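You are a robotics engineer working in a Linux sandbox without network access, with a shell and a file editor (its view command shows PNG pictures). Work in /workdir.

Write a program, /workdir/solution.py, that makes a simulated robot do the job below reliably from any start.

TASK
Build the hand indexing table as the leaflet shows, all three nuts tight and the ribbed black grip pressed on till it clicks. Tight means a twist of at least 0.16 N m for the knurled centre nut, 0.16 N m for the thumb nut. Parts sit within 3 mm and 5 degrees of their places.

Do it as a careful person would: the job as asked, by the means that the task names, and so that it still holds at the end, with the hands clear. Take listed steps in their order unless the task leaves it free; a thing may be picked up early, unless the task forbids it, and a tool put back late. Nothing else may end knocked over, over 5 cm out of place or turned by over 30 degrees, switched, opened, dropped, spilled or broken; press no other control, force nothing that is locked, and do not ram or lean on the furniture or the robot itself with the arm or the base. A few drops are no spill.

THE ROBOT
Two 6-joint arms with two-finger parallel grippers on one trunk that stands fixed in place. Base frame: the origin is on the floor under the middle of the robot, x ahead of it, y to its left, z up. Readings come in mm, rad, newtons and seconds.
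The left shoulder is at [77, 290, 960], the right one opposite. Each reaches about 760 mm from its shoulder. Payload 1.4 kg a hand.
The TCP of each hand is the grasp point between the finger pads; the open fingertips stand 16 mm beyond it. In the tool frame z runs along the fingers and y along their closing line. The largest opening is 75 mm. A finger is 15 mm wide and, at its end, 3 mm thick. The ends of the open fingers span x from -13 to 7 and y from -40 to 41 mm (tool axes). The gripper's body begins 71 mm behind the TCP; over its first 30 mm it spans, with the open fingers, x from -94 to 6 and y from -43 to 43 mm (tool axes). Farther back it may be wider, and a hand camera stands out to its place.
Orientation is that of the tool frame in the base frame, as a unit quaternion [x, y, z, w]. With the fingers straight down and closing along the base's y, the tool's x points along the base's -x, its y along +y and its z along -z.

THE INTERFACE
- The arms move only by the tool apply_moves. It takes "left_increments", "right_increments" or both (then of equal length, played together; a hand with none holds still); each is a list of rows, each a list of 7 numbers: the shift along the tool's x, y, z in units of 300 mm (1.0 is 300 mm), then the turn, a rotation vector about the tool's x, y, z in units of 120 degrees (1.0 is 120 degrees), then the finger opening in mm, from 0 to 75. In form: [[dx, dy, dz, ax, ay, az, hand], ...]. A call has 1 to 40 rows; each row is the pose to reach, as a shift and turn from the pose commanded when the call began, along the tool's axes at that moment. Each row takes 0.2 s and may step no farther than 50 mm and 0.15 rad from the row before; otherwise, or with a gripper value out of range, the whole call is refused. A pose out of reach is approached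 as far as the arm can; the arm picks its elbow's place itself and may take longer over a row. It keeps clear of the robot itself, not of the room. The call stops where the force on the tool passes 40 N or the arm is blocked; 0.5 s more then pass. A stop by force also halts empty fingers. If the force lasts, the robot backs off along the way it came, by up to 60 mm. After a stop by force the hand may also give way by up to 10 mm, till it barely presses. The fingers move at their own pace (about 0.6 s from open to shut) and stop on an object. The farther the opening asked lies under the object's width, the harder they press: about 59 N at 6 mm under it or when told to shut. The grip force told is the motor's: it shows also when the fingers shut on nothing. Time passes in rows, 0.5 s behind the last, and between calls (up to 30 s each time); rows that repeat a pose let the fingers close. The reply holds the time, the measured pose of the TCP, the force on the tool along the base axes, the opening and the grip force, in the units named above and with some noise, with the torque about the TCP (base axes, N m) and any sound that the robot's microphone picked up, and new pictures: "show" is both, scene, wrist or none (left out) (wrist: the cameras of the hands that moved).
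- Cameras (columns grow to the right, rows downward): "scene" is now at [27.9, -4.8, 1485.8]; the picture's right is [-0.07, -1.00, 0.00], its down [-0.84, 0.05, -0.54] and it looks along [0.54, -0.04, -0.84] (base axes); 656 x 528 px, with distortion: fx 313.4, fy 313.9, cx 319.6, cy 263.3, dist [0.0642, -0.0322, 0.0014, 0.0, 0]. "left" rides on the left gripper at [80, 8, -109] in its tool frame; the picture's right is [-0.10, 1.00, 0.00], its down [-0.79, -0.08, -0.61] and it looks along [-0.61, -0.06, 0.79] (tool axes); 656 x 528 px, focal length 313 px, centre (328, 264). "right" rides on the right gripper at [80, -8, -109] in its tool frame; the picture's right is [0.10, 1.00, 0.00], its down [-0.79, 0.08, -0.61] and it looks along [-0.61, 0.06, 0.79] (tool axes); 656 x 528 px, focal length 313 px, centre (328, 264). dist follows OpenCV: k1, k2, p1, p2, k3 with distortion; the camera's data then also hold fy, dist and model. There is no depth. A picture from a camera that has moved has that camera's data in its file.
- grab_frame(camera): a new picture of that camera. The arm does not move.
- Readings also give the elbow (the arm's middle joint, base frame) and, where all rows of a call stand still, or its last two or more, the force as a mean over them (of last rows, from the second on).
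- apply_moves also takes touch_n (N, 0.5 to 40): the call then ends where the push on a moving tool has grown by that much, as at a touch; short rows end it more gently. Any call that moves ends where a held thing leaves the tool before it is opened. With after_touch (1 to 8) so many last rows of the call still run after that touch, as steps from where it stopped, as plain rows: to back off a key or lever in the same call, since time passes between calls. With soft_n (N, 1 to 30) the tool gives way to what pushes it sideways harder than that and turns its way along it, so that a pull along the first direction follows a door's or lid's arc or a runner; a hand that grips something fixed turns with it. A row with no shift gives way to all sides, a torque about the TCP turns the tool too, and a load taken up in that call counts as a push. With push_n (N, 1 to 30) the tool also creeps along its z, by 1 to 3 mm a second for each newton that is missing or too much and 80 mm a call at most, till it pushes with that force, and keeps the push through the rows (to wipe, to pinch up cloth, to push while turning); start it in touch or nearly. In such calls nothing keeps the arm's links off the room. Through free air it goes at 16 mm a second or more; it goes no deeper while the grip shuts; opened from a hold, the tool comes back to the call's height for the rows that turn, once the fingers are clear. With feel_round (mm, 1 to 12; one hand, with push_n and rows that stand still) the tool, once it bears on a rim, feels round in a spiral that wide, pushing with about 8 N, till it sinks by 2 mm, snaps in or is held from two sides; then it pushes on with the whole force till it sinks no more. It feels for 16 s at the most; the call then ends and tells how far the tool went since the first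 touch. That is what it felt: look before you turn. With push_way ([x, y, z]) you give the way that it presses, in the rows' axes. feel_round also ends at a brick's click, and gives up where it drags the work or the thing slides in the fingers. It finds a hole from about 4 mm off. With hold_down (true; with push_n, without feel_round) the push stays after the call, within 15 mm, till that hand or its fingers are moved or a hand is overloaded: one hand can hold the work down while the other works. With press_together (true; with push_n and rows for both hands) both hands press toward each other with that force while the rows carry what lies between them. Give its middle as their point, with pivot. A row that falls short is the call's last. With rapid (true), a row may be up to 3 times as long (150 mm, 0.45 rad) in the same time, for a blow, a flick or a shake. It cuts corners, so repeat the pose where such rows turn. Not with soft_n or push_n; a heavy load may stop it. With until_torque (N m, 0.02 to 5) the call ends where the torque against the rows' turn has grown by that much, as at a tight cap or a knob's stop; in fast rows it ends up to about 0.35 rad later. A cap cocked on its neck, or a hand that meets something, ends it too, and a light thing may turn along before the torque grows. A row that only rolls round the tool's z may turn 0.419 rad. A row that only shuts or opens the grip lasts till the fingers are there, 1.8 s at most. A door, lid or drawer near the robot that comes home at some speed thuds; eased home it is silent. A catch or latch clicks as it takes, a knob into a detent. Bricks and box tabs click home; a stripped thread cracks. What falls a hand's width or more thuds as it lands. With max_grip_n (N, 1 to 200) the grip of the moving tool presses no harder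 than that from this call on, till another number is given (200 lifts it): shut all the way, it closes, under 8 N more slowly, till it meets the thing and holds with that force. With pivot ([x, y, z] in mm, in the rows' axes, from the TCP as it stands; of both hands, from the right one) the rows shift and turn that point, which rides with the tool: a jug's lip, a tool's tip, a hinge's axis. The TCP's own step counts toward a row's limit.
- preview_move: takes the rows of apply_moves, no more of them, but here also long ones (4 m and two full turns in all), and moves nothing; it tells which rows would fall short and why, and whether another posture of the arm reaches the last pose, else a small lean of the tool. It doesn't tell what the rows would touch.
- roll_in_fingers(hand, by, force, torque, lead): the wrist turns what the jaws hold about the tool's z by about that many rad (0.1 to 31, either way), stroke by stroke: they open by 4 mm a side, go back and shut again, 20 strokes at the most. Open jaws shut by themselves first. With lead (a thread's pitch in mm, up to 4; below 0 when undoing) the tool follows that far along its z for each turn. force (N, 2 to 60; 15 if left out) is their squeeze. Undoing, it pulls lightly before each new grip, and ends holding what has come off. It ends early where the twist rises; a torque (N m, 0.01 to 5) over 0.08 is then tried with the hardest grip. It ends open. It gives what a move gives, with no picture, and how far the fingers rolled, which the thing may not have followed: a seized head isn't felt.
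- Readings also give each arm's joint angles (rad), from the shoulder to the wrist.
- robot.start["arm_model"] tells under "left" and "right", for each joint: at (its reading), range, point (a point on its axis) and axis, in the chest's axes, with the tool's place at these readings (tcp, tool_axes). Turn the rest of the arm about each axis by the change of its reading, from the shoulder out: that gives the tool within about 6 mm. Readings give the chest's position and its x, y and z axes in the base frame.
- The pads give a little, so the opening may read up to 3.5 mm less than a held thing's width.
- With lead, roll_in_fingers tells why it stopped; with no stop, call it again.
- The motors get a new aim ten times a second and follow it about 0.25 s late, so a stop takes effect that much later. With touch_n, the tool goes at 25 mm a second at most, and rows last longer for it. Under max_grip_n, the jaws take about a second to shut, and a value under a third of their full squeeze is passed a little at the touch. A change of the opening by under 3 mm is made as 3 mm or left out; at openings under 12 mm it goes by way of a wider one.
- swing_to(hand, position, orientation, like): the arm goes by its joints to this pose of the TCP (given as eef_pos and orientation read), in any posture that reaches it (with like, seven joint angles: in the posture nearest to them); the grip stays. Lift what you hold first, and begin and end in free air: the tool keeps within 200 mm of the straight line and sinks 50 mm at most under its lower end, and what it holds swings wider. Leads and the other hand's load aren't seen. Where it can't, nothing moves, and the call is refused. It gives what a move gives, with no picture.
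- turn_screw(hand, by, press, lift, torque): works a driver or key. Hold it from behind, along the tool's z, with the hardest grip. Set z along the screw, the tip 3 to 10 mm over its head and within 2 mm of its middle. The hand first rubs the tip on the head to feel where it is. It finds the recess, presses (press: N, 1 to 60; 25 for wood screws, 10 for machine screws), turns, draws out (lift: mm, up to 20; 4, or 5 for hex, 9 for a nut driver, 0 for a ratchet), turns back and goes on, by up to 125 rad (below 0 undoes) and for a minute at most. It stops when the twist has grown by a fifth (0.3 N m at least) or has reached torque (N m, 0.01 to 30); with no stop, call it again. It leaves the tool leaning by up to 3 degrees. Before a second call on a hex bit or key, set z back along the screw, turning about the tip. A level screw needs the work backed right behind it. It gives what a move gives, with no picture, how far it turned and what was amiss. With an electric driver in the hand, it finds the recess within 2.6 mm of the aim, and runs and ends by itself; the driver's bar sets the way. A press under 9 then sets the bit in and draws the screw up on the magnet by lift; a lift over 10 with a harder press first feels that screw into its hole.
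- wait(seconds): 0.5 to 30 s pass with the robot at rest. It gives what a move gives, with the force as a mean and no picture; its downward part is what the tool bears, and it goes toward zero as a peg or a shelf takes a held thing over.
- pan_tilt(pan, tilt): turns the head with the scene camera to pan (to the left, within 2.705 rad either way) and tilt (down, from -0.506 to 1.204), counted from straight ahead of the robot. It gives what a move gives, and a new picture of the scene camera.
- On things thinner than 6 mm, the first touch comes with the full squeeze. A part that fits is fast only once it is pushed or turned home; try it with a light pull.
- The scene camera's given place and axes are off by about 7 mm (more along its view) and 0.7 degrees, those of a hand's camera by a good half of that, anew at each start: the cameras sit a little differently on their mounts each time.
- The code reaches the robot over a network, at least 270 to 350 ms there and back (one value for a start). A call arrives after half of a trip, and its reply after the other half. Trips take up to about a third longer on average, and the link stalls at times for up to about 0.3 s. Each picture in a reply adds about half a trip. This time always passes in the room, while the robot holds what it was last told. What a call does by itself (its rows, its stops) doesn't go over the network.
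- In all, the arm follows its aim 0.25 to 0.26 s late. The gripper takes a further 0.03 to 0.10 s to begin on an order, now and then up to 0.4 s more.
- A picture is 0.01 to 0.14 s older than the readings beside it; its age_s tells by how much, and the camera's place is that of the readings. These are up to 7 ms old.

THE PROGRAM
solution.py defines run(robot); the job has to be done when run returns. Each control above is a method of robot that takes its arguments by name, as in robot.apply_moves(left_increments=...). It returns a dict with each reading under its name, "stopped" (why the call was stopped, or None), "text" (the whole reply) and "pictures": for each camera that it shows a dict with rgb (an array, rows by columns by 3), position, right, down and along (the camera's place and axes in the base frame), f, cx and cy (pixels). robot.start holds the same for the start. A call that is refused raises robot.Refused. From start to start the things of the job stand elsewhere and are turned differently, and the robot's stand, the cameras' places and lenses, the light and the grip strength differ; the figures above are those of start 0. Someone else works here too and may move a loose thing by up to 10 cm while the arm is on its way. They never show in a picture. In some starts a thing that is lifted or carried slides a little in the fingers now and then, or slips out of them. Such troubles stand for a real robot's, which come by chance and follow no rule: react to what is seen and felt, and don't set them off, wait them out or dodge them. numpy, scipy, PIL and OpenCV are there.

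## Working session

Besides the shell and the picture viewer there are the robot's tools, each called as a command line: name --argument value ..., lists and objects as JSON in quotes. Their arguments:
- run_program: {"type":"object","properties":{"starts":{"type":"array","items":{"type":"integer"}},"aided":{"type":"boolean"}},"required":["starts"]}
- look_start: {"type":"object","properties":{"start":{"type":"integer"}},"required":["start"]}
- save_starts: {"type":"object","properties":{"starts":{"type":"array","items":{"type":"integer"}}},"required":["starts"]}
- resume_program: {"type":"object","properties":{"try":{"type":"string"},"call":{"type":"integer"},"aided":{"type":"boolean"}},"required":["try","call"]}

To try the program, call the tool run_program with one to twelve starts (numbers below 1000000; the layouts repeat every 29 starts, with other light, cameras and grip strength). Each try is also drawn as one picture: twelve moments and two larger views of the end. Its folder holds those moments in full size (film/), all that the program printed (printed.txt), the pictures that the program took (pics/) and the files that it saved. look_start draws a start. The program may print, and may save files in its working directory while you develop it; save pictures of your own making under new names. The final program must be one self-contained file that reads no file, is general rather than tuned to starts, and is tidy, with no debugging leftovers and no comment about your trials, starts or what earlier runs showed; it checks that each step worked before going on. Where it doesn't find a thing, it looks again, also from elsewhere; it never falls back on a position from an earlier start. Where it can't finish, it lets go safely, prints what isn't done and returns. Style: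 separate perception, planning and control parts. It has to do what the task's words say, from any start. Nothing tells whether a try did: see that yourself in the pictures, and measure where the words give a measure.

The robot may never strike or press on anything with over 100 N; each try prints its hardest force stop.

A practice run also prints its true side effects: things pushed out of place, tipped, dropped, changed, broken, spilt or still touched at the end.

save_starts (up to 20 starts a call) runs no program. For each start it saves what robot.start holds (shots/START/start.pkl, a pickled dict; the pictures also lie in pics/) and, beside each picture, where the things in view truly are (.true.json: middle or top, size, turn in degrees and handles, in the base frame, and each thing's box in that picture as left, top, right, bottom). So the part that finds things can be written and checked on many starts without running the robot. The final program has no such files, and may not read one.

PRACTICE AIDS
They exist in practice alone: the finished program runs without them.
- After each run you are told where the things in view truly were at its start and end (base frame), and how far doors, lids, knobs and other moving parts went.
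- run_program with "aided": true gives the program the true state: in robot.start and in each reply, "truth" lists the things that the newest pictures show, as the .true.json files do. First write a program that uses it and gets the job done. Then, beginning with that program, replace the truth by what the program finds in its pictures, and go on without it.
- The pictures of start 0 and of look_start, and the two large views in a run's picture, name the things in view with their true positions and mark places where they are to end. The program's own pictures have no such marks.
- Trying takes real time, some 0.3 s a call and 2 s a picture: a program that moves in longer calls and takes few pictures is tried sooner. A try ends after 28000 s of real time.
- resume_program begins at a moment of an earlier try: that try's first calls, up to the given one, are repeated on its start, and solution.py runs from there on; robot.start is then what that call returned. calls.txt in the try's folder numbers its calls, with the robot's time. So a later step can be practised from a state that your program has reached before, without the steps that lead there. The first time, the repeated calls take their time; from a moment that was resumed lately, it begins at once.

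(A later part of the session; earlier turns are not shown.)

```bash
cd /workdir && cat src/d_parts.py src/e_arm_model.py src/f_world.py
```

```text
# ======================================================================================
# Models: the kinds of part, how they may lie, how they may be held and where they go
# ======================================================================================

LEANS = np.arange(-20, 51, 5)


@dataclass(eq=False)
class Grasp:
    T: np.ndarray  # the tool's pose in the part's frame
    width: float
    cost: float


def pinches(at, width, yaw=0, leans=LEANS, cost=0.0):
    """Grasps from above with the fingers' lowest point over at; with yaw 0 they close along y."""
    grasps = []
    for lean in leans:
        R = rot(-Y * lean * DEG) @ np.diag([-1.0, 1, -1])
        tip = np.array([2, 0, 6.2 * np.sign(lean)]) * np.sin(lean * DEG)
        T = flat(*at, yaw * DEG) @ pose(tip - 15.5 * R[:, 2], R)
        grasps.append(Grasp(T, width, cost + (lean / 25) ** 2))
    return grasps


def turns(axis, degrees):
    return spin(axis, np.arange(0, 360, degrees) * DEG)


@dataclass(eq=False)
class Kind:
    name: str
    shape: Shape
    weight: float  # N
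    seats: list  # places in the table's frame
    grasps: list
    same: np.ndarray  # the turns after which it can be held in the same way
    alike: np.ndarray = None  # the turns after which it may be fitted just as well
    entry: float = 0.0  # how far from its seat it first meets the table
    way: np.ndarray = field(default_factory=lambda: -Z)  # the direction in which it goes on
    rests: list = field(default_factory=lambda: [np.eye(4)])  # how it may lie on the bench, the usual way first
    yaws: tuple = (0, 0)  # the range of headings that look different
    twists: tuple = (0,)  # degrees by which a rough look may mistake its heading
    squeeze: float = 0.0  # of a nut: the grip in N with which the fingers slip on it only when it is well tight
    holder: tuple = None  # the holder's shape, both shapes together, and the part's height in it

    def __post_init__(self):
        self.alike = self.same if self.alike is None else self.alike


def both_sides(x, z):
    return [pose((x, s * PEDESTAL_Y, z)) for s in (1, -1)]


BEARING = Kind("thrust bearing", bearing_shape(), 1.6, [pose(14 * Z)], pinches((0, 0, 4), 47), turns(Z, 10), entry=79)
WHEEL = Kind("worm wheel", wheel_shape(), 4.2, [pose(31 * Z)], pinches((0, 0, 15.5), 35), turns(Z, 10), entry=62)
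SHELL = Kind("half shell", shell_shape(), 0.3, both_sides(WORM_X, 20.7),
             pinches((0, 0, 3), 22.5) + pinches((0, 0, 3), 26, 90, cost=1), turns(Z, 180),
             entry=16, yaws=(0, np.pi), twists=(0, 90))
WORM = Kind("worm shaft", Shape(worm_solids()), 1.9, [pose((WORM_X, 0, WORM_Z))],
            [g for yaw, cost in ((90, 1.5), (-90, 0)) for g in pinches((0, -68, -7), 10, yaw, LEANS[::2], cost)],
            turns(Y, 7.5), entry=8, rests=[pose(10.3 * Z)], yaws=(-np.pi, np.pi),
            holder=(Shape(cradle_solids()), Shape(worm_solids() + cradle_solids()), 20))
CLAMP = Kind("saddle clamp", clamp_shape(), 0.2, both_sides(WORM_X, 36.6),
             pinches((0, 0, 5), 48, 90) + pinches((-15, 0, 5), 14, cost=1) + pinches((15, 0, 5), 14, cost=1),
             turns(Z, 180), entry=21.5, yaws=(0, np.pi))
THUMB_NUT = Kind("thumb nut", nut_shape(12.3, 3.15, "dark"), 0.2, both_sides(WORM_X - PIN_SPACING, 53),
                 pinches((0, 0, 3.5), 24), turns(Z, 10), entry=5.2, squeeze=38)
GRIP = Kind("hand grip", Shape(grip_solids(), grip_marks()), 0.3, [pose((WORM_X, -72, WORM_Z))],
            [g for yaw in (90, -90) for g in pinches((0, -1, -8), 40, yaw, np.arange(-20, 41, 10))],
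            turns(Y, 7.5), entry=14, way=Y, rests=[pose(20 * Z)], yaws=(-np.pi, np.pi),
            holder=(Shape(stand_solids()), Shape(grip_solids() + stand_solids(), grip_marks()), 24))
PLATE = Kind("face plate", plate_shape(), 2.5, [pose(61 * Z)], pinches((0, 0, 14), 34.5), turns(Z, 10), turns(Z, 90),
             entry=32, twists=tuple(range(0, 90, 10)))
CENTRE_NUT = Kind("centre nut", nut_shape(15.85, 4.15, "orange"), 0.3, [pose(87 * Z)], pinches((0, 0, 3.5), 31),
                  turns(Z, 10), entry=6, squeeze=31)
STEPS = [BEARING, WHEEL, SHELL, WORM, CLAMP, THUMB_NUT, GRIP, PLATE, CENTRE_NUT]


# ======================================================================================
# Perception II: where a hand truly is, given its joints. Pictures of known things
# correct the joints' readings, their sag, the shoulder's place and the camera's mount.
# ======================================================================================

class Chain:
    """An arm's kinematics: a turning foot, three parallel joints and a two-joint wrist."""

    def __init__(self, model, chest):
        active = np.any(model["axis"], axis=1)
        self.at, self.limits = np.array(model["at"])[active], np.array(model["range"])[active]
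        self.points = carry(chest, np.array(model["point"])[active])
        self.axes = unit(np.array(model["axis"])[active] @ chest[:3, :3].T)
        self.tool = chest @ pose(model["tcp"], Rotation.from_matrix(np.transpose(model["tool_axes"])).as_matrix())
        self.wrist = self.points[5] + self.axes[5] * (self.axes[5] @ (self.points[4] - self.points[5]))
        self.crook = angle_about(self.axes[1], *np.diff(self.points[1:4], axis=0))

    def links(self, q):
        T, links = np.eye(4), []
        for k in range(6):
            T = T @ spin(self.axes[k], q[..., k] - self.at[k], self.points[k])
            links.append(T)
        return links

    def forward(self, q):
        return self.links(q)[-1] @ self.tool

    def inverse(self, T):
        """The joints for tool poses; NaN where the arm is too short."""
        (foot, shoulder, elbow, pitch), (up, n, _, _, yaw, roll) = self.points[:4], self.axes
        motion = T @ inv(self.tool)
        first = angle_about(up, self.wrist - foot, (motion @ np.r_[self.wrist, 1])[..., :3] - foot)
        motion = spin(up, -first, foot) @ motion
        R, wrist = motion[..., :3, :3], (motion @ np.r_[self.wrist, 1])[..., :3]
        new_roll = R @ roll
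        new_yaw = unit(np.cross(n, new_roll)) * np.sign(yaw @ np.cross(n, roll))
        total = angle_about(n, yaw, new_yaw)
        bend = rot(np.multiply.outer(total, n))
        fifth = angle_about(new_yaw, bend @ roll, new_roll)
        sixth = angle_about(new_roll, new_yaw, R @ yaw)
        reach = wrist - bend @ (self.wrist - pitch) - shoulder
        upper, fore = elbow - shoulder, pitch - elbow
        cosine = ((reach ** 2).sum(-1) - upper @ upper - fore @ fore) / (2 * np.sqrt((upper @ upper) * (fore @ fore)))
        third = np.arccos(np.clip(cosine, -1, 1)) - self.crook
        second = angle_about(n, upper + rot(np.multiply.outer(third, n)) @ fore, reach)
        q = self.at + np.stack([first, second, third, total - second - third, fifth, sixth], -1)
        middle = self.limits.mean(1)
        return np.where(np.abs(cosine)[..., None] < 1, middle + wrap(q - middle), np.nan)

    def slack(self, q):
        """How far the tightest joint is from its limit, or the elbow from straight; negative out of reach."""
        limit = np.minimum(q - self.limits[:, 0], self.limits[:, 1] - q).min(-1)
        stretch = 3.4 * (1 - np.cos((q[..., 2] - self.at[2] + self.crook) / 2))
        return np.nan_to_num(np.minimum(limit, stretch), nan=-1)

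    def torques(self, q, point, force, moment=(0, 0, 0)):
        """The joint torques in N m that go with a force at a point of the tool and a moment."""
        links = self.links(q)
        at = (links[5] @ self.tool @ np.r_[point, 1])[..., :3]
        return np.stack([((np.cross(at - (link @ np.r_[pivot, 1])[..., :3], force) / 1000 + moment)
                          * (link[..., :3, :3] @ axis)).sum(-1)
                         for link, pivot, axis in zip(links, self.points, self.axes)], -1)

    def wrist_load(self, q):
        """The torque that the hand's weight puts on the two wrist joints."""
        return self.torques(q, [-44, 0, -90], -Z) * [0, 0, 0, 11, 7, 0]


class Calibration:
    """A Kalman filter over one arm's errors; drift takes up what the others don't explain."""

    MOUNT, OFFSET, SAG, FOOT, DRIFT = (slice(k, k + 6) for k in range(0, 30, 6))

    def __init__(self, chain, mount):
        self.chain, self.nominal_mount = chain, mount
        self.x, self.sigma = np.zeros(30), np.zeros(30)
        self.x[self.SAG] = np.array([0, 0, 0, 0.4, 0.9, 0]) * DEG
        self.sigma[self.MOUNT] = np.r_[3, 3, 4, np.full(3, 0.3 * DEG)]
        self.sigma[self.OFFSET] = np.array([1.5, 1, 1, 3, 3, 3]) * DEG
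        self.sigma[self.SAG] = np.array([0, 0, 0, 0.25, 0.5, 0]) * DEG
        self.sigma[self.FOOT] = np.r_[20, 20, 6, np.array([1, 1, 2]) * DEG]
        self.sigma[self.DRIFT] = np.r_[0.9, 0.9, 0.6, np.full(3, 0.12 * DEG)]
        self.P, self.last = np.diag(self.sigma ** 2), chain.at

    def frame(self, x):
        foot = self.chain.points[0]
        return pose(foot + x[self.DRIFT][:3]) @ from_twist(x[self.FOOT]) @ pose(-foot)

    def joint_errors(self, q, x):
        return x[self.OFFSET] + x[self.SAG] * self.chain.wrist_load(q)

    def tool(self, q, x=None):
        """The tool's true pose in the room at these joint readings."""
        x = self.x if x is None else x
        return self.frame(x) @ self.chain.forward(q + self.joint_errors(q, x)) @ pose(R=rot(x[self.DRIFT][3:]))

    def joints(self, T):
        """The joint readings at which the tool truly has these poses."""
        q = self.chain.inverse(inv(self.frame(self.x)) @ T @ pose(R=rot(-self.x[self.DRIFT][3:])))
        return q - self.joint_errors(np.nan_to_num(q) - self.x[self.OFFSET], self.x)

    def mount(self, x=None):
        return self.nominal_mount @ from_twist((self.x if x is None else x)[self.MOUNT])

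    def camera(self, q, x=None):
        return self.tool(q, x) @ self.mount(x)

    def moved_to(self, q):
        keep = np.ones(30)
        keep[self.DRIFT] = 0.8 * np.exp(-np.abs(q - self.last).max() / (30 * DEG))
        self.x *= keep
        self.P = self.P * np.outer(keep, keep) + np.diag((1 - keep ** 2) * self.sigma ** 2)
        self.last = q

    def expect(self, seen, noise):
        """The pose seen(x) that a body should have before the camera, its covariance and gradient."""
        T, H = seen(self.x), np.zeros((6, 30))
        for k in np.flatnonzero(self.sigma):
            step = 1e-3 * self.sigma[k]
            H[:, k] = to_twist(inv(T) @ seen(self.x + step * np.eye(30)[k])) / step
        return T, H @ self.P @ H.T + noise, H

    def learn(self, expected, fit):
        T, cov, H = expected
        gain, surprise = self.P @ H.T @ np.linalg.inv(cov), to_twist(inv(T) @ fit.T)
        self.x = self.x + gain @ surprise
        if np.linalg.norm(surprise[:3]) < 12:  # a larger step is too far from linear to gain certainty from
            self.P = self.P - gain @ (cov - fit.cov) @ gain.T


# ======================================================================================
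# Perception III: what lies where on the bench, kept up to date from all three cameras
# ======================================================================================

WORK_AREA = np.array([170, -560]), np.array([850, 620])


def spread(R, shift, turn):
    """The covariance of a body's twist, from deviations along and about its parent's axes."""
    both = np.kron(np.eye(2), R)
    return both.T @ np.diag(np.r_[np.broadcast_to(shift, 3), np.broadcast_to(turn, 3) * DEG] ** 2) @ both


def model_noise(T, share):
    """What a small error in a body's size does to its pose before the camera."""
    toward = np.r_[inv(T)[:3, 3] * share, 0, 0, 0]
    return np.outer(toward, toward) + spread(np.eye(3), 0.1, 0.08)


def depth_off(T, goal, way, eye):
    """How far a body seen at T is short of goal, given that it is on the way there and that its distance from the
    eye is uncertain."""
    off, ray = (goal - T)[:3, 3], unit(T[:3, 3] - eye)
    across = ray - way * (ray @ way)
    return (off - ray * np.clip(off @ across / (across @ across + 0.03), -7, 7)) @ way


def nearest(poses, T):
    """Of several poses the one that is turned least from T."""
    return poses[np.einsum("nij,ij->n", poses[:, :3, :3], T[:3, :3]).argmax()]


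def level(T, rest):
    """The pose nearest to T in which a body lies as in rest."""
    return pose([*T[:2, 3], rest[2, 3]], rot(Z * heading(T @ inv(rest))) @ rest[:3, :3])


@dataclass(eq=False)
class Part:
    kind: Kind
    T: np.ndarray = None  # None while it is in a hand or its place isn't known
    last: np.ndarray = None  # where it was before it was lost
    rest: np.ndarray = None  # how it lies, as a pose in the room without place and heading; None where it is propped
    in_holder: bool = False
    seat: np.ndarray = None  # the pose on the table that it has been brought to
    fitted: bool = False
    mishaps: Counter = field(default_factory=Counter)  # costs for the arms and grasps that didn't work with it

    def lose(self, last):
        self.T, self.last, self.seat, self.rest = None, last, None, None

    @property
    def shape(self):
        return self.kind.holder[1] if self.in_holder else self.kind.shape


class World:
    def __init__(self):
        self.base = self.leaflet = None
        self.parts = [Part(kind) for kind in STEPS for _ in kind.seats]
        self.clutter = []

    def bodies(self, but=None):
        """All known bodies in the room; of the part left out, its holder stays."""
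        known = [(BASE, self.base), (LEAFLET, self.leaflet)] + self.clutter
        known += [(part.shape, part.T) for part in self.parts if part is not but]
        if but is not None and but.in_holder:
            known.append((but.kind.holder[0], but.T))
        return [(shape, T) for shape, T in known if T is not None]

    def open_seats(self, part):
        """The places on the table that are still to be filled by a part of this kind."""
        taken = [other.seat[:3, 3] for other in self.parts if other.kind is part.kind and other is not part
                 and other.seat is not None]
        seats = [self.base @ seat for seat in part.kind.seats]
        return [seat for seat in seats if all(np.linalg.norm(seat[:3, 3] - place) > 5 for place in taken)]

    def find_fixtures(self, view, hands):
        """Finds the base and the leaflet in a picture of the whole bench."""
        camera, on_bench = inv(view.T), pose(BENCH * Z)
        hidden = view.cover([(shape, camera @ T) for shape, T in hands])
        found = search(view, BASE, on_bench, (-0.4, 0.4), *WORK_AREA, hidden, 1)
        if not found or found[0][0] < 0.55:
            return False
        fit = locate(view, BASE, camera @ found[0][1], spread(np.eye(3), [8, 8, 0.1], [0.1, 0.1, 5]), reach=4)
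        base = level(view.T @ fit.T, on_bench)
        found = search(view, LEAFLET_FOOT, on_bench, (-0.4, 0.4), base[:2, 3] + [60, -350], base[:2, 3] + [450, 350],
                       hidden | view.cover([(BASE, fit.T)]), 1)
        if not found or fit.support < 0.25:
            return False
        fit = locate(view, LEAFLET, camera @ found[0][1], spread(np.eye(3), [8, 15, 0.1], [0.1, 0.1, 3]), reach=6)
        self.base, self.leaflet = base, level(view.T @ fit.T, on_bench)
        return True

    def survey(self, view, hands):
        """Looks over the whole bench for the parts whose place isn't known, largest first."""
        camera = inv(view.T)
        for part in sorted(self.parts, key=lambda part: -np.prod(np.ptp(part.kind.shape.corners, axis=0))):
            if part.T is not None:
                continue
            hidden = view.cover([(shape, camera @ T) for shape, T in self.bodies() + hands], 1)
            kind = part.kind
            part.in_holder = kind.holder is not None
            part.rest = pose(BENCH * Z) @ (pose(kind.holder[2] * Z) if part.in_holder else kind.rests[0])
            found = search(view, part.shape, part.rest, (-0.9, 0.9) if part.in_holder else kind.yaws, *WORK_AREA,
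                           hidden, 1)
            if found and found[0][0] > 0.4:
                part.T = found[0][1]


class Eye:
    """One picture from a hand's camera, and what it tells about the arm and the things in it."""

    def __init__(self, arm, view, world):
        self.arm, self.model, self.view, self.world, self.q = arm, arm.model, view, world, arm.q
        self.model.moved_to(self.q)

    @property
    def camera(self):
        self.view.T = self.model.camera(self.q)
        return self.view.T

    def hand(self):
        tool = inv(self.model.mount())
        return [(finger_shape(round(self.arm.width)), tool), (PALM, tool)]

    def others(self, part=None, load=True):
        """All that may hide a part, or the base when there is none, in the camera's frame."""
        camera, arm = inv(self.camera), self.arm
        bodies = [(shape, camera @ T) for shape, T in self.world.bodies(part) if part or shape is not BASE]
        if arm.load and load:
            bodies.append((arm.load.part.kind.shape, inv(self.model.mount()) @ arm.load.T))
        return self.hand() + bodies

    def see_hand(self):
        """Corrects the camera's mount by the hand's own edges."""
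        marks = hand_marks(round(self.arm.width))
        expected = self.model.expect(lambda x: inv(self.model.mount(x)), spread(np.eye(3), [0.4, 0.4, 0.7], 0.15))
        T, cov, _ = expected
        starts = [None] + [slide(self.view, marks, shifted(T, Z * z), cov, (), 24) for z in (-8, -4, 0, 4, 8)]
        fit = max((fit_edges(self.view, marks, T, cov, start=start) for start in starts), key=lambda fit: fit.support)
        if fit.support > 0.35:
            self.model.learn(expected, fit)
        return fit.support > 0.35

    def expect(self, T, shift=0, turn=0, share=0.001):
        noise = model_noise(inv(self.camera) @ T, share) + spread(T[:3, :3], shift, turn)
        return self.model.expect(lambda x: inv(self.model.camera(self.q, x)) @ T, noise)

    def see_base(self):
        """Corrects the arm's model by the base; tells whether it was seen well."""
        base, others = self.world.base, self.others()
        expected = self.expect(base)
        T, cov, _ = expected
        fits = [locate(self.view, BASE, T, cov, others)]
        if np.trace(cov[:3, :3]) > 4 ** 2:
            found = search(self.view, BASE, pose(BENCH * Z), heading(base) + np.array([-0.15, 0.15]),
                           base[:2, 3] - 90, base[:2, 3] + 70, self.view.cover(self.hand()), 1)
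            fits += [fit_edges(self.view, BASE, T, cov, self.hand(), (20, 12, 6, 3.5, 2.5), inv(self.camera) @ rough)
                     for _, rough in found]
        fit = max(fits, key=lambda fit: fit.support)
        if fit.support > 0.35 and fit.count > 120:
            self.model.learn(expected, fit)
            return True
        return False

    def likeness(self, shape, T, others):
        return likeness(self.view, *template(self.view, shape, T), self.view.cover(others))

    def see_part(self, part, radius):
        """Finds a loose part within a radius of where it was; tells whether it did."""
        if part.rest is None:
            seen = self.see_near(part, part.T)
            part.T = part.T if seen is None else seen
            return seen is not None
        kind, others = part.kind, self.others(part)
        others = [body for body in others if not (part.in_holder and body[0] is kind.holder[0])]
        centre, best = part.T[:2, 3], (0, None, None)
        yaws = heading(part.T) + np.array([-0.7, 0.7]) if part.in_holder else kind.yaws
        found = search(self.view, part.shape, part.rest, yaws, centre - radius, centre + radius,
                       self.view.cover(others), 2)
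        for rough in [part.T] + [T for score, T in found if score > 0.35]:
            for twist in kind.twists:
                expected = self.expect(spin(Z, twist * DEG, rough[:3, 3]) @ rough, [5, 5, 0.2], [0.3, 0.3, 15], 0.006)
                fit = locate(self.view, part.shape, *expected[:2], others)
                if fit.count > 40 and fit.support > 0.25:
                    quality = fit.support * self.likeness(part.shape, fit.T, others)
                    best = max(best, (quality, expected, fit), key=lambda entry: entry[0])
        quality, expected, fit = best
        if quality < 0.15:
            return False
        self.model.learn(expected, fit)
        seen = level(self.camera @ fit.T, part.rest)
        part.T = seen if kind.holder else nearest(seen @ kind.alike, part.T)
        return True

    def vacant(self, part):
        """Whether bare bench shows where a part should lie."""
        points, colour = template(self.view, part.shape, inv(self.camera) @ part.T)
        pixels = self.view.project(points[colour > 0])
        u, v = pixels[self.view.shows(pixels)].round().astype(int).T
        bench = self.view.colours[v, u, 0] * ~self.view.cover(self.others(part))[v, u]
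        return bench.sum() > 0.6 * len(pixels)

    def see_neighbours(self, part):
        """Checks the loose parts round a part; one that has gone from its place and isn't near it is lost."""
        for other in self.world.parts:
            if other is part or other.T is None or other.seat is not None or apart(other.T, part.T)[0] > 140:
                continue
            middle = carry(inv(self.camera), other.T[:3, 3])
            if middle[2] > 100 and self.view.shows(self.view.project(middle), 25) and not self.see_part(other, 12):
                if self.vacant(other) and not self.see_part(other, 120):
                    other.lose(other.T)

    def see_load(self):
        """Measures how the held part sits in the fingers; tells whether it was seen there. Its distance from the
        camera shows poorly, so half of that is taken from where it was gripped."""
        load, camera = self.arm.load, inv(self.model.mount())
        shape, others, R = load.part.kind.shape, self.others(load.part, False), load.T[:3, :3]
        firm = locate(self.view, shape, camera @ load.gripped, spread(R, [1.2, 0.5, 1.2], [0.7, 1.5, 0.7]), others)
        slid = locate(self.view, shape, camera @ load.T, spread(R, [4, 0.7, 4], [2, 8, 2]), others)
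        fit = slid if slid.support > firm.support + 0.06 else firm
        if fit.support < 0.22:
            return False
        ray = unit(fit.T[:3, 3])
        load.T = inv(camera) @ shifted(fit.T, 0.5 * ray * (ray @ (camera @ load.gripped - fit.T)[:3, 3]))
        if fit is slid:
            load.gripped = load.T
        return True

    def see_seated(self, part):
        """How far a part is short of its seat; None unless it is seen straight on the way there."""
        kind, others = part.kind, self.others(part)
        fits = [locate(self.view, kind.shape, *self.expect(shifted(part.seat, -kind.way * short),
                                                           0.5 + 2 * np.abs(kind.way), 0.7, 0.003)[:2], others)
                for short in np.arange(0, min(kind.entry, 30) + 1, 5)]
        best = max(fits, key=lambda fit: fit.support * (fit.count > 30))
        askew = locate(self.view, kind.shape, *self.expect(part.seat, 3, 5, 0.004)[:2], others)
        if best.count <= 30 or best.support < max(0.22, askew.support - 0.16):
            return None
        return depth_off(self.camera @ best.T, part.seat, kind.way, self.camera[:3, 3])

    def see_near(self, part, place):
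        """The pose in which a part is seen close to a given one, or None."""
        T, cov, _ = self.expect(place, 2, 3, 0.004)
        fit = locate(self.view, part.kind.shape, T, cov, self.others(part))
        return self.camera @ fit.T if fit.support > 0.22 and fit.count > 30 else None
```

```bash
cd /workdir && cat src/g_planning.py
```

```text
# ======================================================================================
# Planning: grasps that work at both ends, places to set things down, and free paths
# ======================================================================================

Stance = namedtuple("Stance", "T back opening")  # a tool pose, the free way out of it, the fingers' opening there
Transfer = namedtuple("Transfer", "cost part arm grasp pick place goal final", defaults=[False])  # final: to a seat
SLACK = 0.035
JOINT_LEVERS = np.array([550, 550, 420, 260, 200, 110])  # mm that the hand may move for a rad of each joint
LIFTS = (0, 35, 70, 120, 180)


class Planner:
    """Plans for one arm among given bodies."""

    def __init__(self, arm, bodies):
        self.arm, self.model = arm, arm.model
        self.bodies = list(bodies) + [(PLATFORM, self.model.frame(self.model.x))]

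    def clearance(self, T, opening, load=None, also=()):
        """The least gap round the hand; load is a body in the tool's frame that rides along."""
        parts = [(finger_shape(round(opening)), T, 0), (WRIST, T, 6)]
        parts += [(load[0], T @ load[1], 0)] if load else []
        least = 15.0
        for shape, place, margin in parts:
            least = min(least, carry(place, shape.corners)[:, 2].min() - BENCH - margin)
            for other, where in self.bodies + list(also):
                if least > 0:
                    least = min(least, gap(shape, place, other, where, least + margin) - margin)
        return least

    def strain(self, T):
        """A cost for tool poses that grows near the joints' limits, infinite beyond them."""
        q = self.model.joints(T)
        slack = self.model.chain.slack(q)
        cost = 0.04 / np.maximum(slack, 0.01) + 0.05 * q[..., 5] ** 2 + 0.3 * (q[..., 4] - np.pi / 2) ** 2
        return np.where(slack > SLACK, cost, np.inf)

    def ranked(self, *stages):
        """The indices and costs of the moves whose tool poses are in reach at all stages."""
        cost = np.max([self.strain(tools) for tools in stages], axis=0)
        return [(k, cost[k]) for k in np.argsort(cost) if np.isfinite(cost[k])]

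    def stance(self, T, openings, margin, body):
        """How the hand gets in and out at a pose round a body, if one is given; None where it has no room."""
        also = [body] if body else []
        for opening in openings:
            if self.clearance(T, opening) < margin or self.clearance(T, opening, also=also) < min(margin, 0.5):
                continue
            for back in (-T[:3, 2], unit(Z - T[:3, 2]), Z):
                way = [shifted(T, back * d) for d in (8, 18, 32, 50, 70)]
                if np.isfinite(self.strain(way[-1])) and all(
                        self.clearance(P, opening, also=also) > min(margin, 1.5) for P in way):
                    return Stance(T, back, opening)
        return None

    def pick_stance(self, kind, place, grasp, T):
        openings = [min(75, grasp.width + extra) for extra in (20, 11)]
        stance = self.stance(T, openings, 2.0, (kind.shape, place))
        if stance and all(self.clearance(shifted(T, Z * d), grasp.width) > 2 for d in (12, 25)):
            return stance
        return None

    def place_stance(self, kind, goal, grasp, T, travel, turned):
        stance = self.stance(T, [grasp.width + 8, grasp.width + 5.5], 1.0, (kind.shape, goal))
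        if (stance and all(self.clearance(shifted(T, travel * s), grasp.width) > 1 for s in (0.3, 0.65, 1))
                and all(self.clearance(P, grasp.width + 8) > 2 for P in turned)):
            return stance
        return None

    def transfer(self, part, place, goals, travel, turn=0.0, limit=np.inf):
        """The cheapest way to take a part at place to one of the goals, entering along -travel and then turning it
        clockwise."""
        kind, options = part.kind, []
        turned = goals @ spin(Z, -np.arange(15, turn + 1, 15) * DEG)[:, None] if turn else np.zeros((0, *goals.shape))
        for g, grasp in enumerate(kind.grasps):
            own, tools = grasp.cost + part.mishaps[self.arm.side] + part.mishaps[g], place @ kind.same @ grasp.T
            for k, pick_cost in self.ranked(tools, shifted(tools, 25 * Z)) if own < limit else ():
                hold = kind.same[k] @ grasp.T
                for n, cost in self.ranked(goals @ hold, shifted(goals @ hold, travel), *turned[2::3] @ hold):
                    options.append((own + pick_cost + cost, g, k, n))
        picks, places = {}, {}
        for cost, g, k, n in sorted(options):
            if cost >= limit:
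                break
            grasp = kind.grasps[g]
            hold = kind.same[k] @ grasp.T
            key = (g, (goals[n] @ hold + 0.01).round(1).tobytes())
            if picks.get((g, k), True) and key not in places:
                places[key] = self.place_stance(kind, goals[n], grasp, goals[n] @ hold, travel, turned[:, n] @ hold)
            if places.get(key) and (g, k) not in picks:
                picks[g, k] = self.pick_stance(kind, place, grasp, place @ hold)
            if places.get(key) and picks[g, k]:
                return Transfer(cost, part, self.arm, grasp, picks[g, k], places[key], goals[n])
        return None

    def free(self, q_from, q_to, opening, load, margin):
        """Whether the hand keeps the margin on the joints' straight way."""
        count = 2 + int(np.abs(q_to - q_from) @ JOINT_LEVERS / 14)
        tools = self.model.tool(np.linspace(q_from, q_to, count)[1:-1]) if count > 2 else []
        return all(self.clearance(T, opening, load) > margin for T in tools)

    def raised(self, q, height):
        """The joints with the hand lifted by about height, and drawn in where reach demands it."""
        T = self.model.tool(q)
        inward = unit((self.model.chain.points[0] - T[:3, 3]) * [1, 1, 0])
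        for share in (0, 0.3, 0.6, 1):
            higher = self.model.joints(shifted(T, height * (Z + share * inward)))
            if self.model.chain.slack(higher) > 0:
                return higher
        return q - np.array([0, height / 450, 0, 0, 0, 0])

    def route(self, q_from, q_to, opening, load=None, margin=10):
        """Joint waypoints of the lowest free way between two postures, or None."""
        ends = [self.clearance(self.model.tool(q), opening, load) for q in (q_from, q_to)]
        for first, second in sorted(((a, b) for a in LIFTS for b in LIFTS), key=sum):
            a, b = self.raised(q_from, first) if first else q_from, self.raised(q_to, second) if second else q_to
            near_from, near_to = (min(margin, end - 1.5) for end in ends)
            middle = min(margin, near_from if not first else margin, near_to if not second else margin)
            if (self.free(a, b, opening, load, middle) and self.free(q_from, a, opening, load, near_from)
                    and self.free(b, q_to, opening, load, near_to)):
                return [a] * bool(first) + [b] * bool(second) + [q_to]
        return None

    def azimuth(self, point):
        outward = point - self.model.chain.points[0]
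        return np.arctan2(outward[1], outward[0])

    def outlook(self, target, distance, yaw, lean):
        """The tool pose whose camera looks at a point; yaw and lean count from the arm's own plane."""
        R = rot(Z * self.azimuth(target)) @ rot(-Y * lean * DEG) @ rot(Z * yaw * DEG) @ np.diag([-1.0, 1, -1])
        return pose(target - R @ (self.model.mount()[:3, 3] + distance * unit(np.array([-0.3, 0, 0.95]))), R)

    def stroke(self, T, centre, opening):
        """The tool poses of a long free clockwise turn about the vertical through centre, and where T is in it."""
        tools = spin(Z, np.arange(24, -25, -1) * 7.5 * DEG, centre) @ T
        strain = np.r_[np.maximum(self.strain(tools), self.strain(shifted(tools, 10 * Z))), np.inf]
        ends = [24, 24]
        while ends[1] - ends[0] < 26 and np.isfinite(strain[24]):
            side = int(strain[ends[1] + 1] < strain[ends[0] - 1])
            k = ends[side] + 2 * side - 1
            if not np.isfinite(strain[k]):
                break
            if self.clearance(tools[k], opening) < 1:
                strain[k] = np.inf
            else:
                ends[side] = k
        return tools[ends[0]:ends[1] + 1], 24 - ends[0]


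class Strategist:
    """Chooses which of some arms does a thing and how, by a detour where there is no direct way."""

    def __init__(self, world, arms):
        self.world, self.arms = world, arms

    def planners(self, part=None):
        return [Planner(arm, self.world.bodies(part)) for arm in self.arms]

    def transfer(self, part, place, goals, travel, turn=0.0, best=None):
        for planner in self.planners(part):
            best = planner.transfer(part, place, goals, travel, turn, best.cost if best else np.inf) or best
        return best

    def to_seat(self, part, place, best=None):
        kind = part.kind
        goals = np.vstack([seat @ kind.alike for seat in self.world.open_seats(part)])
        return self.transfer(part, place, goals, -kind.way * (kind.entry + 5), 90 * bool(kind.squeeze), best)

    def spots(self, part):
        """Free places on the bench for a part, the handiest first."""
        places = self.world.base[:3, 3] + np.mgrid[-190:61:20, -260:261:20, 0:1].reshape(3, -1).T
        room = np.min([shape.distance(carry(inv(T), places + 8 * Z)) for shape, T in self.world.bodies(part)], axis=0)
        room -= np.linalg.norm(part.kind.shape.corners[:, :2], axis=1).max()
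        cost = np.linalg.norm(places[:, :2] - [380, 0], axis=1) / 120 - np.minimum(room, 50) / 15
        cost[room < 15] = np.inf
        while np.isfinite(cost.min()):
            place = places[cost.argmin()]
            yield place
            cost[np.linalg.norm(places - place, axis=1) < 70] = np.inf

    def fetch(self, parts, taker=None):
        """The best way to bring one of the parts to a seat, or else to a place from which that can be done."""
        first, best = Strategist(self.world, [taker] if taker else self.arms), None
        for part in parts:
            best = first.to_seat(part, part.T, best)
        if best:
            return best._replace(final=True)
        for part in parts:
            kind = part.kind
            for spot in islice(self.spots(part), 4):
                stops = [flat(*spot, yaw) @ kind.rests[0] for yaw in np.arange(kind.yaws[0], kind.yaws[1] + 0.1, 0.52)]
                goals = [stop @ kind.same for stop in stops if self.to_seat(part, stop)]
                best = goals and first.transfer(part, part.T, np.vstack(goals), 30 * Z)
                if best:
                    return best
        return None

    def laying(self, arm):
        """A stance in which an arm can lay its load on the bench, and the part's pose there."""
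        part, grasp = arm.load.part, Grasp(inv(arm.load.T), arm.load.width, 0)
        planner = Planner(arm, self.world.bodies(part))
        for spot in self.spots(part):
            goals = pose(spot) @ turns(Z, 15) @ part.kind.rests[0]
            for n, _ in planner.ranked(goals @ grasp.T, shifted(goals @ grasp.T, 30 * Z)):
                stance = planner.stance(goals[n] @ grasp.T, [min(75, grasp.width + 12)], -3, None)
                if stance:
                    return stance, goals[n]
        return None

    def screwing(self, part):
        """The arm, grasp and tool poses of the best stroke for a nut on its stud."""
        best, centre = (-np.inf, None), part.seat[:3, 3]
        for planner in self.planners(part):
            for grasp in part.kind.grasps:
                T = flat(*(centre + Z), planner.azimuth(centre)) @ grasp.T
                if (27 - 3 * grasp.cost > best[0] and np.isfinite(planner.strain(shifted(T, 50 * Z)))
                        and planner.clearance(T, grasp.width + 10) > 1):
                    tools, _ = planner.stroke(T, centre, grasp.width + 10)
                    merit = len(tools) - 3 * grasp.cost - 2 * part.mishaps[planner.arm.side]
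                    if len(tools) > 5 and merit > best[0]:
                        best = merit, (planner.arm, grasp, tools)
        return best[1]

    def viewpoint(self, target, yaw=0, distance=210):
        """An arm and a free tool pose from which its camera looks at a point."""
        views = [(planner.strain(T) + (lean / 30) ** 2, planner, T) for planner in self.planners()
                 for lean in range(-10, 70, 10) for T in [planner.outlook(target, distance, yaw, lean)]]
        for cost, planner, T in sorted(views, key=lambda view: view[0]):
            if np.isfinite(cost) and planner.clearance(T, 75) > 10:
                return planner.arm, T
        return None
```

```bash
cd /workdir && cat src/h_control.py src/i_skills.py
```

```text
# ======================================================================================
# Control I: moving one arm. Its joints are soft and stick, so rows lead the way they go.
# ======================================================================================

ROW_UNITS = np.r_[np.full(3, 300.0), np.full(3, 120 * DEG)]
STIFFNESS = np.array([75.0, 80, 80, 10, 10, 10])  # N m for each rad that a joint is off its aim
FRICTION = np.array([0.13, 0.42, 0.38, 0.24, 0.22, 0.25]) * DEG  # how far each joint trails its aim
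DITHER = np.array([0.3, 1.0, 1.0, 0.6, 0.5, 0.7]) * DEG


class Trouble(Exception):
    """A step didn't go as planned; the message says what was seen or felt."""


class Stopped(Trouble):
    """The robot ended a move before its last row."""


class Miss(Trouble):
    """A part that is still in the hand didn't go home."""


@dataclass
class Load:
    part: Part
    T: np.ndarray  # the part's pose in the tool's frame
    gripped: np.ndarray  # the same, when the fingers closed or it last slid
    width: float


class Arm:
    def __init__(self, robot, side):
        start = robot.start
        self.robot, self.side, self.load = robot, side, None
        self.exit = None  # while the hand is close among things: a Stance whose pose is in free air
        self.chain = Chain(start["arm_model"][side], pose(start["chest position"], np.transpose(start["chest axes"])))
        self.read(start)
        self.model = Calibration(self.chain, inv(self.chain.forward(self.q)) @ View(start["pictures"][side]).T)
        self.aim, self.opening = self.q, min(75.0, self.width)

    def read(self, reply):
        self.reply = reply
        turn = Rotation.from_quat(reply[f"{self.side}_orientation"]).as_matrix()
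        self.q = self.chain.inverse(pose(reply[f"{self.side}_eef_pos"], turn))
        self.width = reply[f"{self.side}_gripper_width"]

    @property
    def T(self):
        return self.model.tool(self.q)

    def bodies(self):
        return [(finger_shape(round(self.width)), self.T), (WRIST, self.T)]

    @property
    def twist(self):
        """The torque about the vertical with which the hand turns something clockwise."""
        return self.reply[f"{self.side}_wrist_torque"][2]

    @property
    def point(self):
        """Where forces act, in the tool's frame: at the middle of the load."""
        return carry(self.load.T, np.mean(self.load.part.kind.shape.bounds, axis=0)) if self.load else 0 * Z

    def give(self, q, push=0 * Z):
        """How far beyond q the joints must aim to bear the load and to push with a force."""
        weight = self.load.part.kind.weight if self.load else 0
        return self.chain.torques(q, self.point, push + weight * Z) / STIFFNESS

    def play(self, path, opening=None, push=0 * Z, **options):
        """Runs rows of joints; opening and push are one value or one for each row."""
        if not np.isfinite(path).all():
            raise Trouble(f"the {self.side} arm doesn't reach that far")
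        aims, openings = [self.aim], [self.opening]
        for q, width in zip(np.clip(path + self.give(path, push), *self.chain.limits.T),
                            np.broadcast_to(self.opening if opening is None else opening, len(path))):
            count = 1 + int(max(np.divide(apart(*self.chain.forward(np.array([aims[-1], q]))), (45, 0.145))))
            aims += list(np.linspace(aims[-1], q, count + 1)[1:])
            openings += [width] * count
        for first in range(1, len(aims), 40):
            chunk = slice(first, first + 40)
            start = inv(self.chain.forward(self.aim))
            rows = [[*(to_twist(start @ T) / ROW_UNITS).tolist(), float(width)]
                    for T, width in zip(self.chain.forward(np.array(aims[chunk])), openings[chunk])]
            try:
                self.read(self.robot.apply_moves(**{f"{self.side}_increments": rows}, **options))
            except self.robot.Refused as refusal:
                raise Trouble(f"a move of the {self.side} arm was refused: {refusal}") from refusal
            self.aim, self.opening = aims[chunk][-1], openings[chunk][-1]
            short = [key for key in self.reply if key.startswith(f"{self.side} hand")]
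            if self.reply["stopped"] or short:
                self.trust_readings()
                raise Stopped(f"the {self.side} arm stopped: {self.reply['stopped'] or short[0]}")

    def lead(self, path):
        """The rows that make the joints follow a path in spite of their friction."""
        path = np.vstack([self.q, path])
        stuck, rows = np.zeros(6), []
        for before, q in zip(path, path[1:]):
            stuck = np.clip(stuck + 3 * (q - before), -FRICTION, FRICTION)
            rows.append(q + stuck)
        return np.array(rows)

    def glide(self, waypoints, opening=None, step=32):
        """Goes through joint waypoints, easing in and out."""
        points = np.vstack([self.q] + list(waypoints))
        lengths = np.r_[0, np.cumsum((np.abs(np.diff(points, axis=0)) * JOINT_LEVERS).max(1) + 1e-6)]
        fine = np.array([np.interp(np.linspace(0, lengths[-1], 60), lengths, joint) for joint in points.T]).T
        tools = self.chain.forward(fine)
        steps = [max(d / step, a / 0.1) for d, a in (apart(A, B) for A, B in zip(tools, tools[1:]))]
        effort = np.r_[0, np.cumsum(steps) + 1e-9 * np.arange(1, 60)]
        count = int(effort[-1]) + 3
        speed = np.minimum(1, np.minimum(np.arange(count) + 0.5, count - 0.5 - np.arange(count)) / 2)
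        marks = np.cumsum(speed) / speed.sum() * effort[-1]
        self.play(self.lead(np.array([np.interp(marks, effort, joint) for joint in fine.T]).T), opening)

    def straight(self, T, step):
        """Joints along the straight line from here to a tool pose."""
        here = self.T
        turn, count = rotvec(here[:3, :3].T @ T[:3, :3]), int(np.ceil(max(np.divide(apart(here, T), (step, 0.05)))))
        shares = np.linspace(0, 1, max(count, 1) + 1)[1:]
        return self.model.joints(np.array([pose((1 - s) * here[:3, 3] + s * T[:3, 3], here[:3, :3] @ rot(turn * s))
                                           for s in shares]))

    def line(self, T, step=10, opening=None, **options):
        self.play(self.lead(self.straight(T, step)), opening, **options)

    def settle(self, T, opening=None):
        """Goes to a near pose and shakes the friction out; what is left is the command's own error."""
        q = self.model.joints(T)
        swings = np.repeat([1, -0.8, 0.62, -0.46, 0.32, -0.2, 0], 2)[:-1]
        self.play(np.vstack([self.straight(T, 12), q + swings[:, None] * DITHER]), opening)
        if apart(self.T, T)[0] > 12:
            raise Stopped(f"the {self.side} hand is held off its way")
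        self.trust_readings()

    def trust_readings(self):
        """Takes the place where the free arm has come to rest for the one that it was told."""
        self.aim = self.q + self.give(self.q)

    def wiggle(self, T, way, level):
        """Presses the load along a way while it circles and rocks about a pose, the more the higher the level."""
        count = np.arange(26)
        swell = np.minimum(1, np.minimum(count + 1, 25 - count) / 5)[:, None]
        u = unit(np.cross(way, X))
        circle, rock = (swell * (np.outer(np.cos(a), u) + np.outer(np.sin(a), np.cross(way, u)))
                        for a in (count * 2 * np.pi / 7, count * 2 * np.pi / -11))
        rock = 0.5 * rock + np.outer(np.sin(count * 2 * np.pi / 9), way) * swell
        centre = carry(T, self.point)
        tools = [pose(centre + 1.3 * level * c, rot(r * (0.6 + 0.5 * level) * DEG)) @ pose(-centre) @ T
                 for c, r in zip(circle, rock)]
        self.play(self.lead(self.model.joints(np.array(tools))), push=(1.5 + 0.8 * level) * way)

    def slide(self, T, push):
        """Draws the load to a pose while it pushes with a force."""
        path = np.linspace(self.q, self.model.joints(T), 4)[[0, 1, 2, 3, 3]]
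        self.play(self.lead(path), push=push)

    def fingers(self, opening, **options):
        """Moves the fingers while the arm stays where it is and pushes on nothing."""
        self.play(np.array([self.q] * 4), opening, **options)

    def view(self):
        view = View(self.robot.grab_frame(camera=self.side)["pictures"][self.side])
        self.q = self.chain.inverse(view.T @ inv(self.model.nominal_mount))
        return view


# ======================================================================================
# Control II: what a hand can do with a part, each thing checked by sight or touch
# ======================================================================================

TIGHT = 0.26  # N m as read at the wrist: the 0.16 that is asked for, the wrist's friction and a margin


class Hands:
    def __init__(self, robot, world):
        self.world, self.arms = world, [Arm(robot, side) for side in ("left", "right")]
        self.strategist = Strategist(world, self.arms)

    def planner(self, arm, part=None):
        others = [body for other in self.arms if other is not arm for body in other.bodies()]
        return Planner(arm, self.world.bodies(part) + others)

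    def look(self, arm):
        eye = Eye(arm, arm.view(), self.world)
        eye.see_base()
        return eye

    def sight(self, arm, goal):
        """Looks at the held part; returns the tool's pose that brings it to goal."""
        if not self.look(arm).see_load():
            raise Trouble("it isn't seen in the fingers")
        return goal @ inv(arm.load.T)

    def travel(self, arm, T, opening=None):
        load = arm.load and (arm.load.part.kind.shape, arm.load.T)
        target = arm.model.joints(T)
        width = arm.width if opening is None else max(opening, arm.width)
        route = np.isfinite(target).all() and self.planner(arm).route(arm.q, target, width, load)
        if not route:
            raise Trouble(f"there is no free way for the {arm.side} arm")
        arm.exit = None
        arm.glide(route, opening)
        if apart(arm.T, T)[0] > 10:
            arm.trust_readings()

    @staticmethod
    def park_pose(arm):
        foot = arm.chain.points[0]
        return pose([foot[0] + 200, 1.45 * foot[1], 1000], np.diag([-1.0, 1, -1]))

    def park(self, but=None):
        for arm in self.arms:
            if arm is not but and apart(arm.T, self.park_pose(arm))[0] > 50:
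                self.travel(arm, self.park_pose(arm))

    def look_at(self, point, yaw=0):
        """A look at a point with whichever hand gets there best; None if neither does."""
        arm, T = self.strategist.viewpoint(point, yaw) or (None, None)
        if arm is None:
            return None
        self.park(but=arm)
        self.travel(arm, T, 75)
        return self.look(arm)

    def hover(self, plan):
        """Brings a hand over a part and looks; returns the plan that suits what it sees."""
        arm, part = plan.arm, plan.part
        self.park(but=arm)
        for _ in range(3):
            self.travel(arm, shifted(plan.pick.T, 70 * plan.pick.back), 75)
            eye = self.look(arm)
            if not (eye.see_part(part, 30) or eye.see_part(part, 140)):
                part.lose(part.T)
                raise Trouble("it isn't where it was")
            eye.see_neighbours(part)
            before, plan = plan, self.strategist.fetch([part], arm)
            if plan is None or (before.final and not plan.final):
                raise Trouble("as it truly lies, it can't be taken in the way that was planned")
            if np.all(np.less(apart(before.pick.T, plan.pick.T), (15, 0.3))):
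                return plan
        raise Trouble("it shows differently at each look")

    def grasp(self, plan):
        """Goes down on a part from over it and closes the fingers."""
        arm, part, before = plan.arm, plan.part, plan.part.T
        hold = inv(part.T) @ plan.pick.T
        stops = [shifted(plan.pick.T, d * plan.pick.back) for d in (28, 42, 56, 70)]
        planner = self.planner(arm)
        arm.settle(next((T for T in stops if planner.clearance(T, plan.pick.opening) > 6), stops[-1]), plan.pick.opening)
        arm.exit = plan.pick._replace(T=shifted(plan.pick.T, 50 * plan.pick.back))
        if not self.look(arm).see_part(part, 12) or np.any(np.greater(apart(before, part.T), (6, 0.25))):
            raise Trouble("it doesn't lie as it did a moment ago")
        target = part.T @ hold
        arm.line(target, 6)
        for _ in range(2):
            if apart(arm.T, target)[0] > 1.5:
                arm.line(target)
        at = inv(arm.T) @ part.T
        arm.fingers(0, max_grip_n=45)
        if abs(arm.width + 0.5 - plan.grasp.width) > 3:
            raise Trouble(f"the fingers closed to {arm.width} mm instead of {plan.grasp.width}")
        held = from_twist(to_twist(at @ hold) * [1, 0, 1, 0, 1, 0]) @ inv(hold)
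        arm.load = Load(part, held, held, arm.width)
        if part.in_holder:
            self.world.clutter.append((part.kind.holder[0], part.T))
        part.T, part.in_holder = None, False
        arm.exit = Stance(shifted(arm.T, 25 * Z), Z, plan.pick.opening)

    def present(self, arm, stance, goal):
        """Brings the held part to just before its seat's entry."""
        kind = arm.load.part.kind
        entry = -kind.way * (kind.entry + 4)
        self.travel(arm, shifted(stance.T, entry + 25 * stance.back))
        for _ in range(2):
            seated = self.sight(arm, goal)
            if np.any(np.greater(apart(seated, stance.T), (4, 5 * DEG))) and self.planner(arm).clearance(
                    seated, arm.width + 5) < 0:
                raise Trouble("it has slid too far in the fingers")
            aside = np.linalg.norm(np.cross((seated - arm.T)[:3, 3], kind.way))
            if aside < 1.2 and apart(arm.T, shifted(seated, entry))[0] < 4:
                break
            arm.settle(shifted(seated, entry))

    def feed(self, arm, goal, tolerance=2.0):
        """Feeds the held part along its way to goal. Where it bears on a rim it is slid towards the middle, where it
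        jams it is wiggled."""
        def offset():
            whole = (goal - arm.T @ arm.load.T)[:3, 3]
            return whole @ way, whole - way * (whole @ way)

        seated, way, force, stuck = goal @ inv(arm.load.T), arm.load.part.kind.way, 0.5, 0
        for _ in range(50):
            before, aside = offset()
            guess = 0.12 * stuck * rot(way * 2.4 * stuck) @ X
            toward = unit(aside + guess)
            if not stuck:
                step = min(14, before + 6)
                arm.line(shifted(seated, way * (step - before)), 2.5)
            elif stuck % 3 == 0 or (stuck == 1 and np.linalg.norm(aside) < 0.6):
                arm.wiggle(shifted(seated, -way * before), way, min(1 + stuck // 4, 4))
            else:
                arm.slide(shifted(seated, guess + 0.8 * toward - way * before), 2 * way + force * toward)
            free = before - offset()[0] > (2.5 if stuck else step - 5) and offset()[0] > tolerance
            if not free:
                seated = self.sight(arm, goal)
                log('   feed', stuck, 'depth %.1f' % offset()[0], 'aside', offset()[1].round(1), 'f %.2f' % force, 'off %.1f' % depth_off(arm.T @ arm.load.T, goal, way, arm.model.camera(arm.q)[:3, 3]))
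                if offset()[0] < 5 and depth_off(arm.T @ arm.load.T, goal, way, arm.model.camera(arm.q)[:3, 3]) < tolerance:
                    return
                if stuck % 3:
                    force = np.clip(force + np.clip(0.15 * ((offset()[1] + guess) @ toward + 0.8), -0.4, 0.35), 0.2, 2.5)
            stuck = 0 if free else stuck + 1
            if stuck > 18:
                break
        raise Miss(f"it stays {offset()[0]:.0f} mm short of its seat")

    @staticmethod
    def is_fast(arm, way):
        """Whether the held part withstands a light pull against the way it went on."""
        arm.play(np.array([arm.q] * 2))
        before = arm.T
        arm.line(shifted(before, -8 * way), 2.5)
        given = (before - arm.T)[:3, 3] @ way
        log('   pull', given)
        if given < 4.2:
            arm.line(before, 2.5)
        return given < 4.2

    def press_on(self, arm, goal):
        """Slides the held grip on its shaft and pushes ever harder till it clicks."""
        way = arm.load.part.kind.way
        self.feed(arm, shifted(goal, -7 * way))
        ramp_up_and_down = np.interp(range(12), [-1, 4, 6, 11], [0, 1, 1, 0])[:, None]
        for force in (4, 18, 24, 30):
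            q = arm.model.joints(self.sight(arm, goal))
            with suppress(Stopped):
                arm.play(np.array([q] * 12), push=force * ramp_up_and_down * way, max_grip_n=200)
            if any(sound in str(arm.reply.get("heard")) for sound in ("snap", "click")):
                return
        if not self.is_fast(arm, way):
            raise Miss("it doesn't click on")

    def start_nut(self, arm, goal):
        """Sets the held nut on its stud and gives it a first turn."""
        part = arm.load.part
        self.feed(arm, shifted(goal, (part.kind.entry - 1.5) * Z), 2.5)
        T = shifted(goal @ inv(arm.load.T), (part.kind.entry - 3) * Z)
        tools, first = self.planner(arm, part).stroke(T, goal[:3, 3], arm.width + 6)
        log('   first stroke', len(tools), first)
        arm.play(arm.lead(arm.model.joints(tools[first:])), push=-Z, max_grip_n=part.kind.squeeze)
        arm.exit = arm.exit._replace(T=shifted(arm.T, 15 * Z))
        if not self.is_fast(arm, -Z):
            raise Miss("it doesn't catch its thread")

    def tighten(self, part):
        """Turns a nut down its stud stroke by stroke till it is tight; returns the arm that did it."""
        arm, grasp, tools = self.strategist.screwing(part) or (None, None, None)
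        if arm is None:
            raise Trouble("there is no room to turn it")
        part.mishaps[arm.side] += 1
        opening, squeeze, middle = grasp.width + 10, part.kind.squeeze, len(tools) // 2
        log('   stroke', arm.side, len(tools), grasp.cost)
        self.park(but=arm)
        self.travel(arm, shifted(tools[middle], 40 * Z), opening)
        self.look(arm)
        arm.settle(shifted(tools[middle], 22 * Z))
        self.look(arm)
        q = arm.model.joints(tools)
        try:
            arm.line(tools[middle], 5)
            for _ in range(12 * 48 // len(q)):
                if self.turn(arm, q, grasp.width, squeeze) > 0.11:
                    twist = self.try_twist(arm, q[max(0, middle - 3):], grasp.width, squeeze)
                    if twist >= TIGHT:
                        return arm
                    squeeze += 6 * (twist > 0.15)
            raise Trouble("it doesn't get tight")
        finally:
            arm.exit = Stance(shifted(arm.T, 35 * Z), Z, opening)

    @staticmethod
    def swing_back(arm, stroke):
        """Takes the open fingers back along a stroke to its start."""
        arm.play(arm.lead(stroke[np.abs(stroke - arm.q).sum(1).argmin()::-1]))

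    def turn(self, arm, stroke, width, squeeze):
        """Grips a nut at the start of a stroke, turns and opens; returns the twist that was felt at the end."""
        self.swing_back(arm, stroke)
        try:
            arm.play(arm.lead(np.vstack([stroke[:1], stroke[:1], stroke])), 0, max_grip_n=squeeze)
            twist = arm.twist
        except Stopped:  # the robot takes fingers that slip far round a nut for a lost hold
            twist = np.inf
        log('   turn', twist, 'lag', ((arm.aim - arm.q) / DEG).round(1), 'w', arm.width, arm.reply[arm.side + '_grasp_force'])
        if abs(arm.width + 0.5 - width) > 3:
            raise Trouble(f"the fingers closed to {arm.width} mm instead of {width}")
        arm.play(np.array([arm.q] * 2), width + 10)
        return twist

    def try_twist(self, arm, stroke, width, squeeze):
        """Turns a nut on in small steps; returns the greatest twist that it withstood."""
        self.swing_back(arm, stroke)
        arm.fingers(0, max_grip_n=squeeze)
        twists = []
        for before, q in zip(stroke, stroke[1:9]):
            with suppress(Stopped):
                arm.play(arm.lead(np.linspace(before, q, 3)[1:]))
                twists.append(arm.twist)
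            if max(twists, default=0) >= TIGHT:
                break
        log('   twists', twists)
        arm.play(np.array([arm.q] * 2), width + 10)
        return max(twists, default=0)

    def release(self, arm, stance, place):
        """Lets go of the held part, which then is at a place, and backs out."""
        arm.load.part.T, arm.load = place, None
        arm.play(np.array([arm.q] * 2))
        arm.exit = stance._replace(T=shifted(arm.T, 70 * stance.back))
        self.back_out(arm)

    @staticmethod
    def back_out(arm):
        """Draws a hand out to free air, with the fingers open unless they hold a part."""
        way_out, arm.exit = arm.exit, None
        if way_out and not arm.load:
            arm.fingers(way_out.opening)
        if way_out:
            path = arm.straight(pose(way_out.T[:3, 3], arm.T[:3, :3]), 5)
            path = path[np.isfinite(path).all(1)]
            if len(path):
                arm.play(arm.lead(path[np.r_[:min(5, len(path) - 1), 5:len(path) - 1:2, len(path) - 1]]))

    def lay(self, arm, stance, goal):
        """Lays the held part on the bench."""
        part = arm.load.part
        self.travel(arm, shifted(stance.T, 28 * Z))
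        self.look(arm).see_load()
        arm.exit = stance._replace(T=arm.T, back=Z)
        arm.line(shifted(goal @ inv(arm.load.T), -2.5 * Z), 4)
        part.rest, part.seat = pose(BENCH * Z) @ part.kind.rests[0], None
        self.release(arm, stance, level(arm.T @ arm.load.T, part.rest))
```

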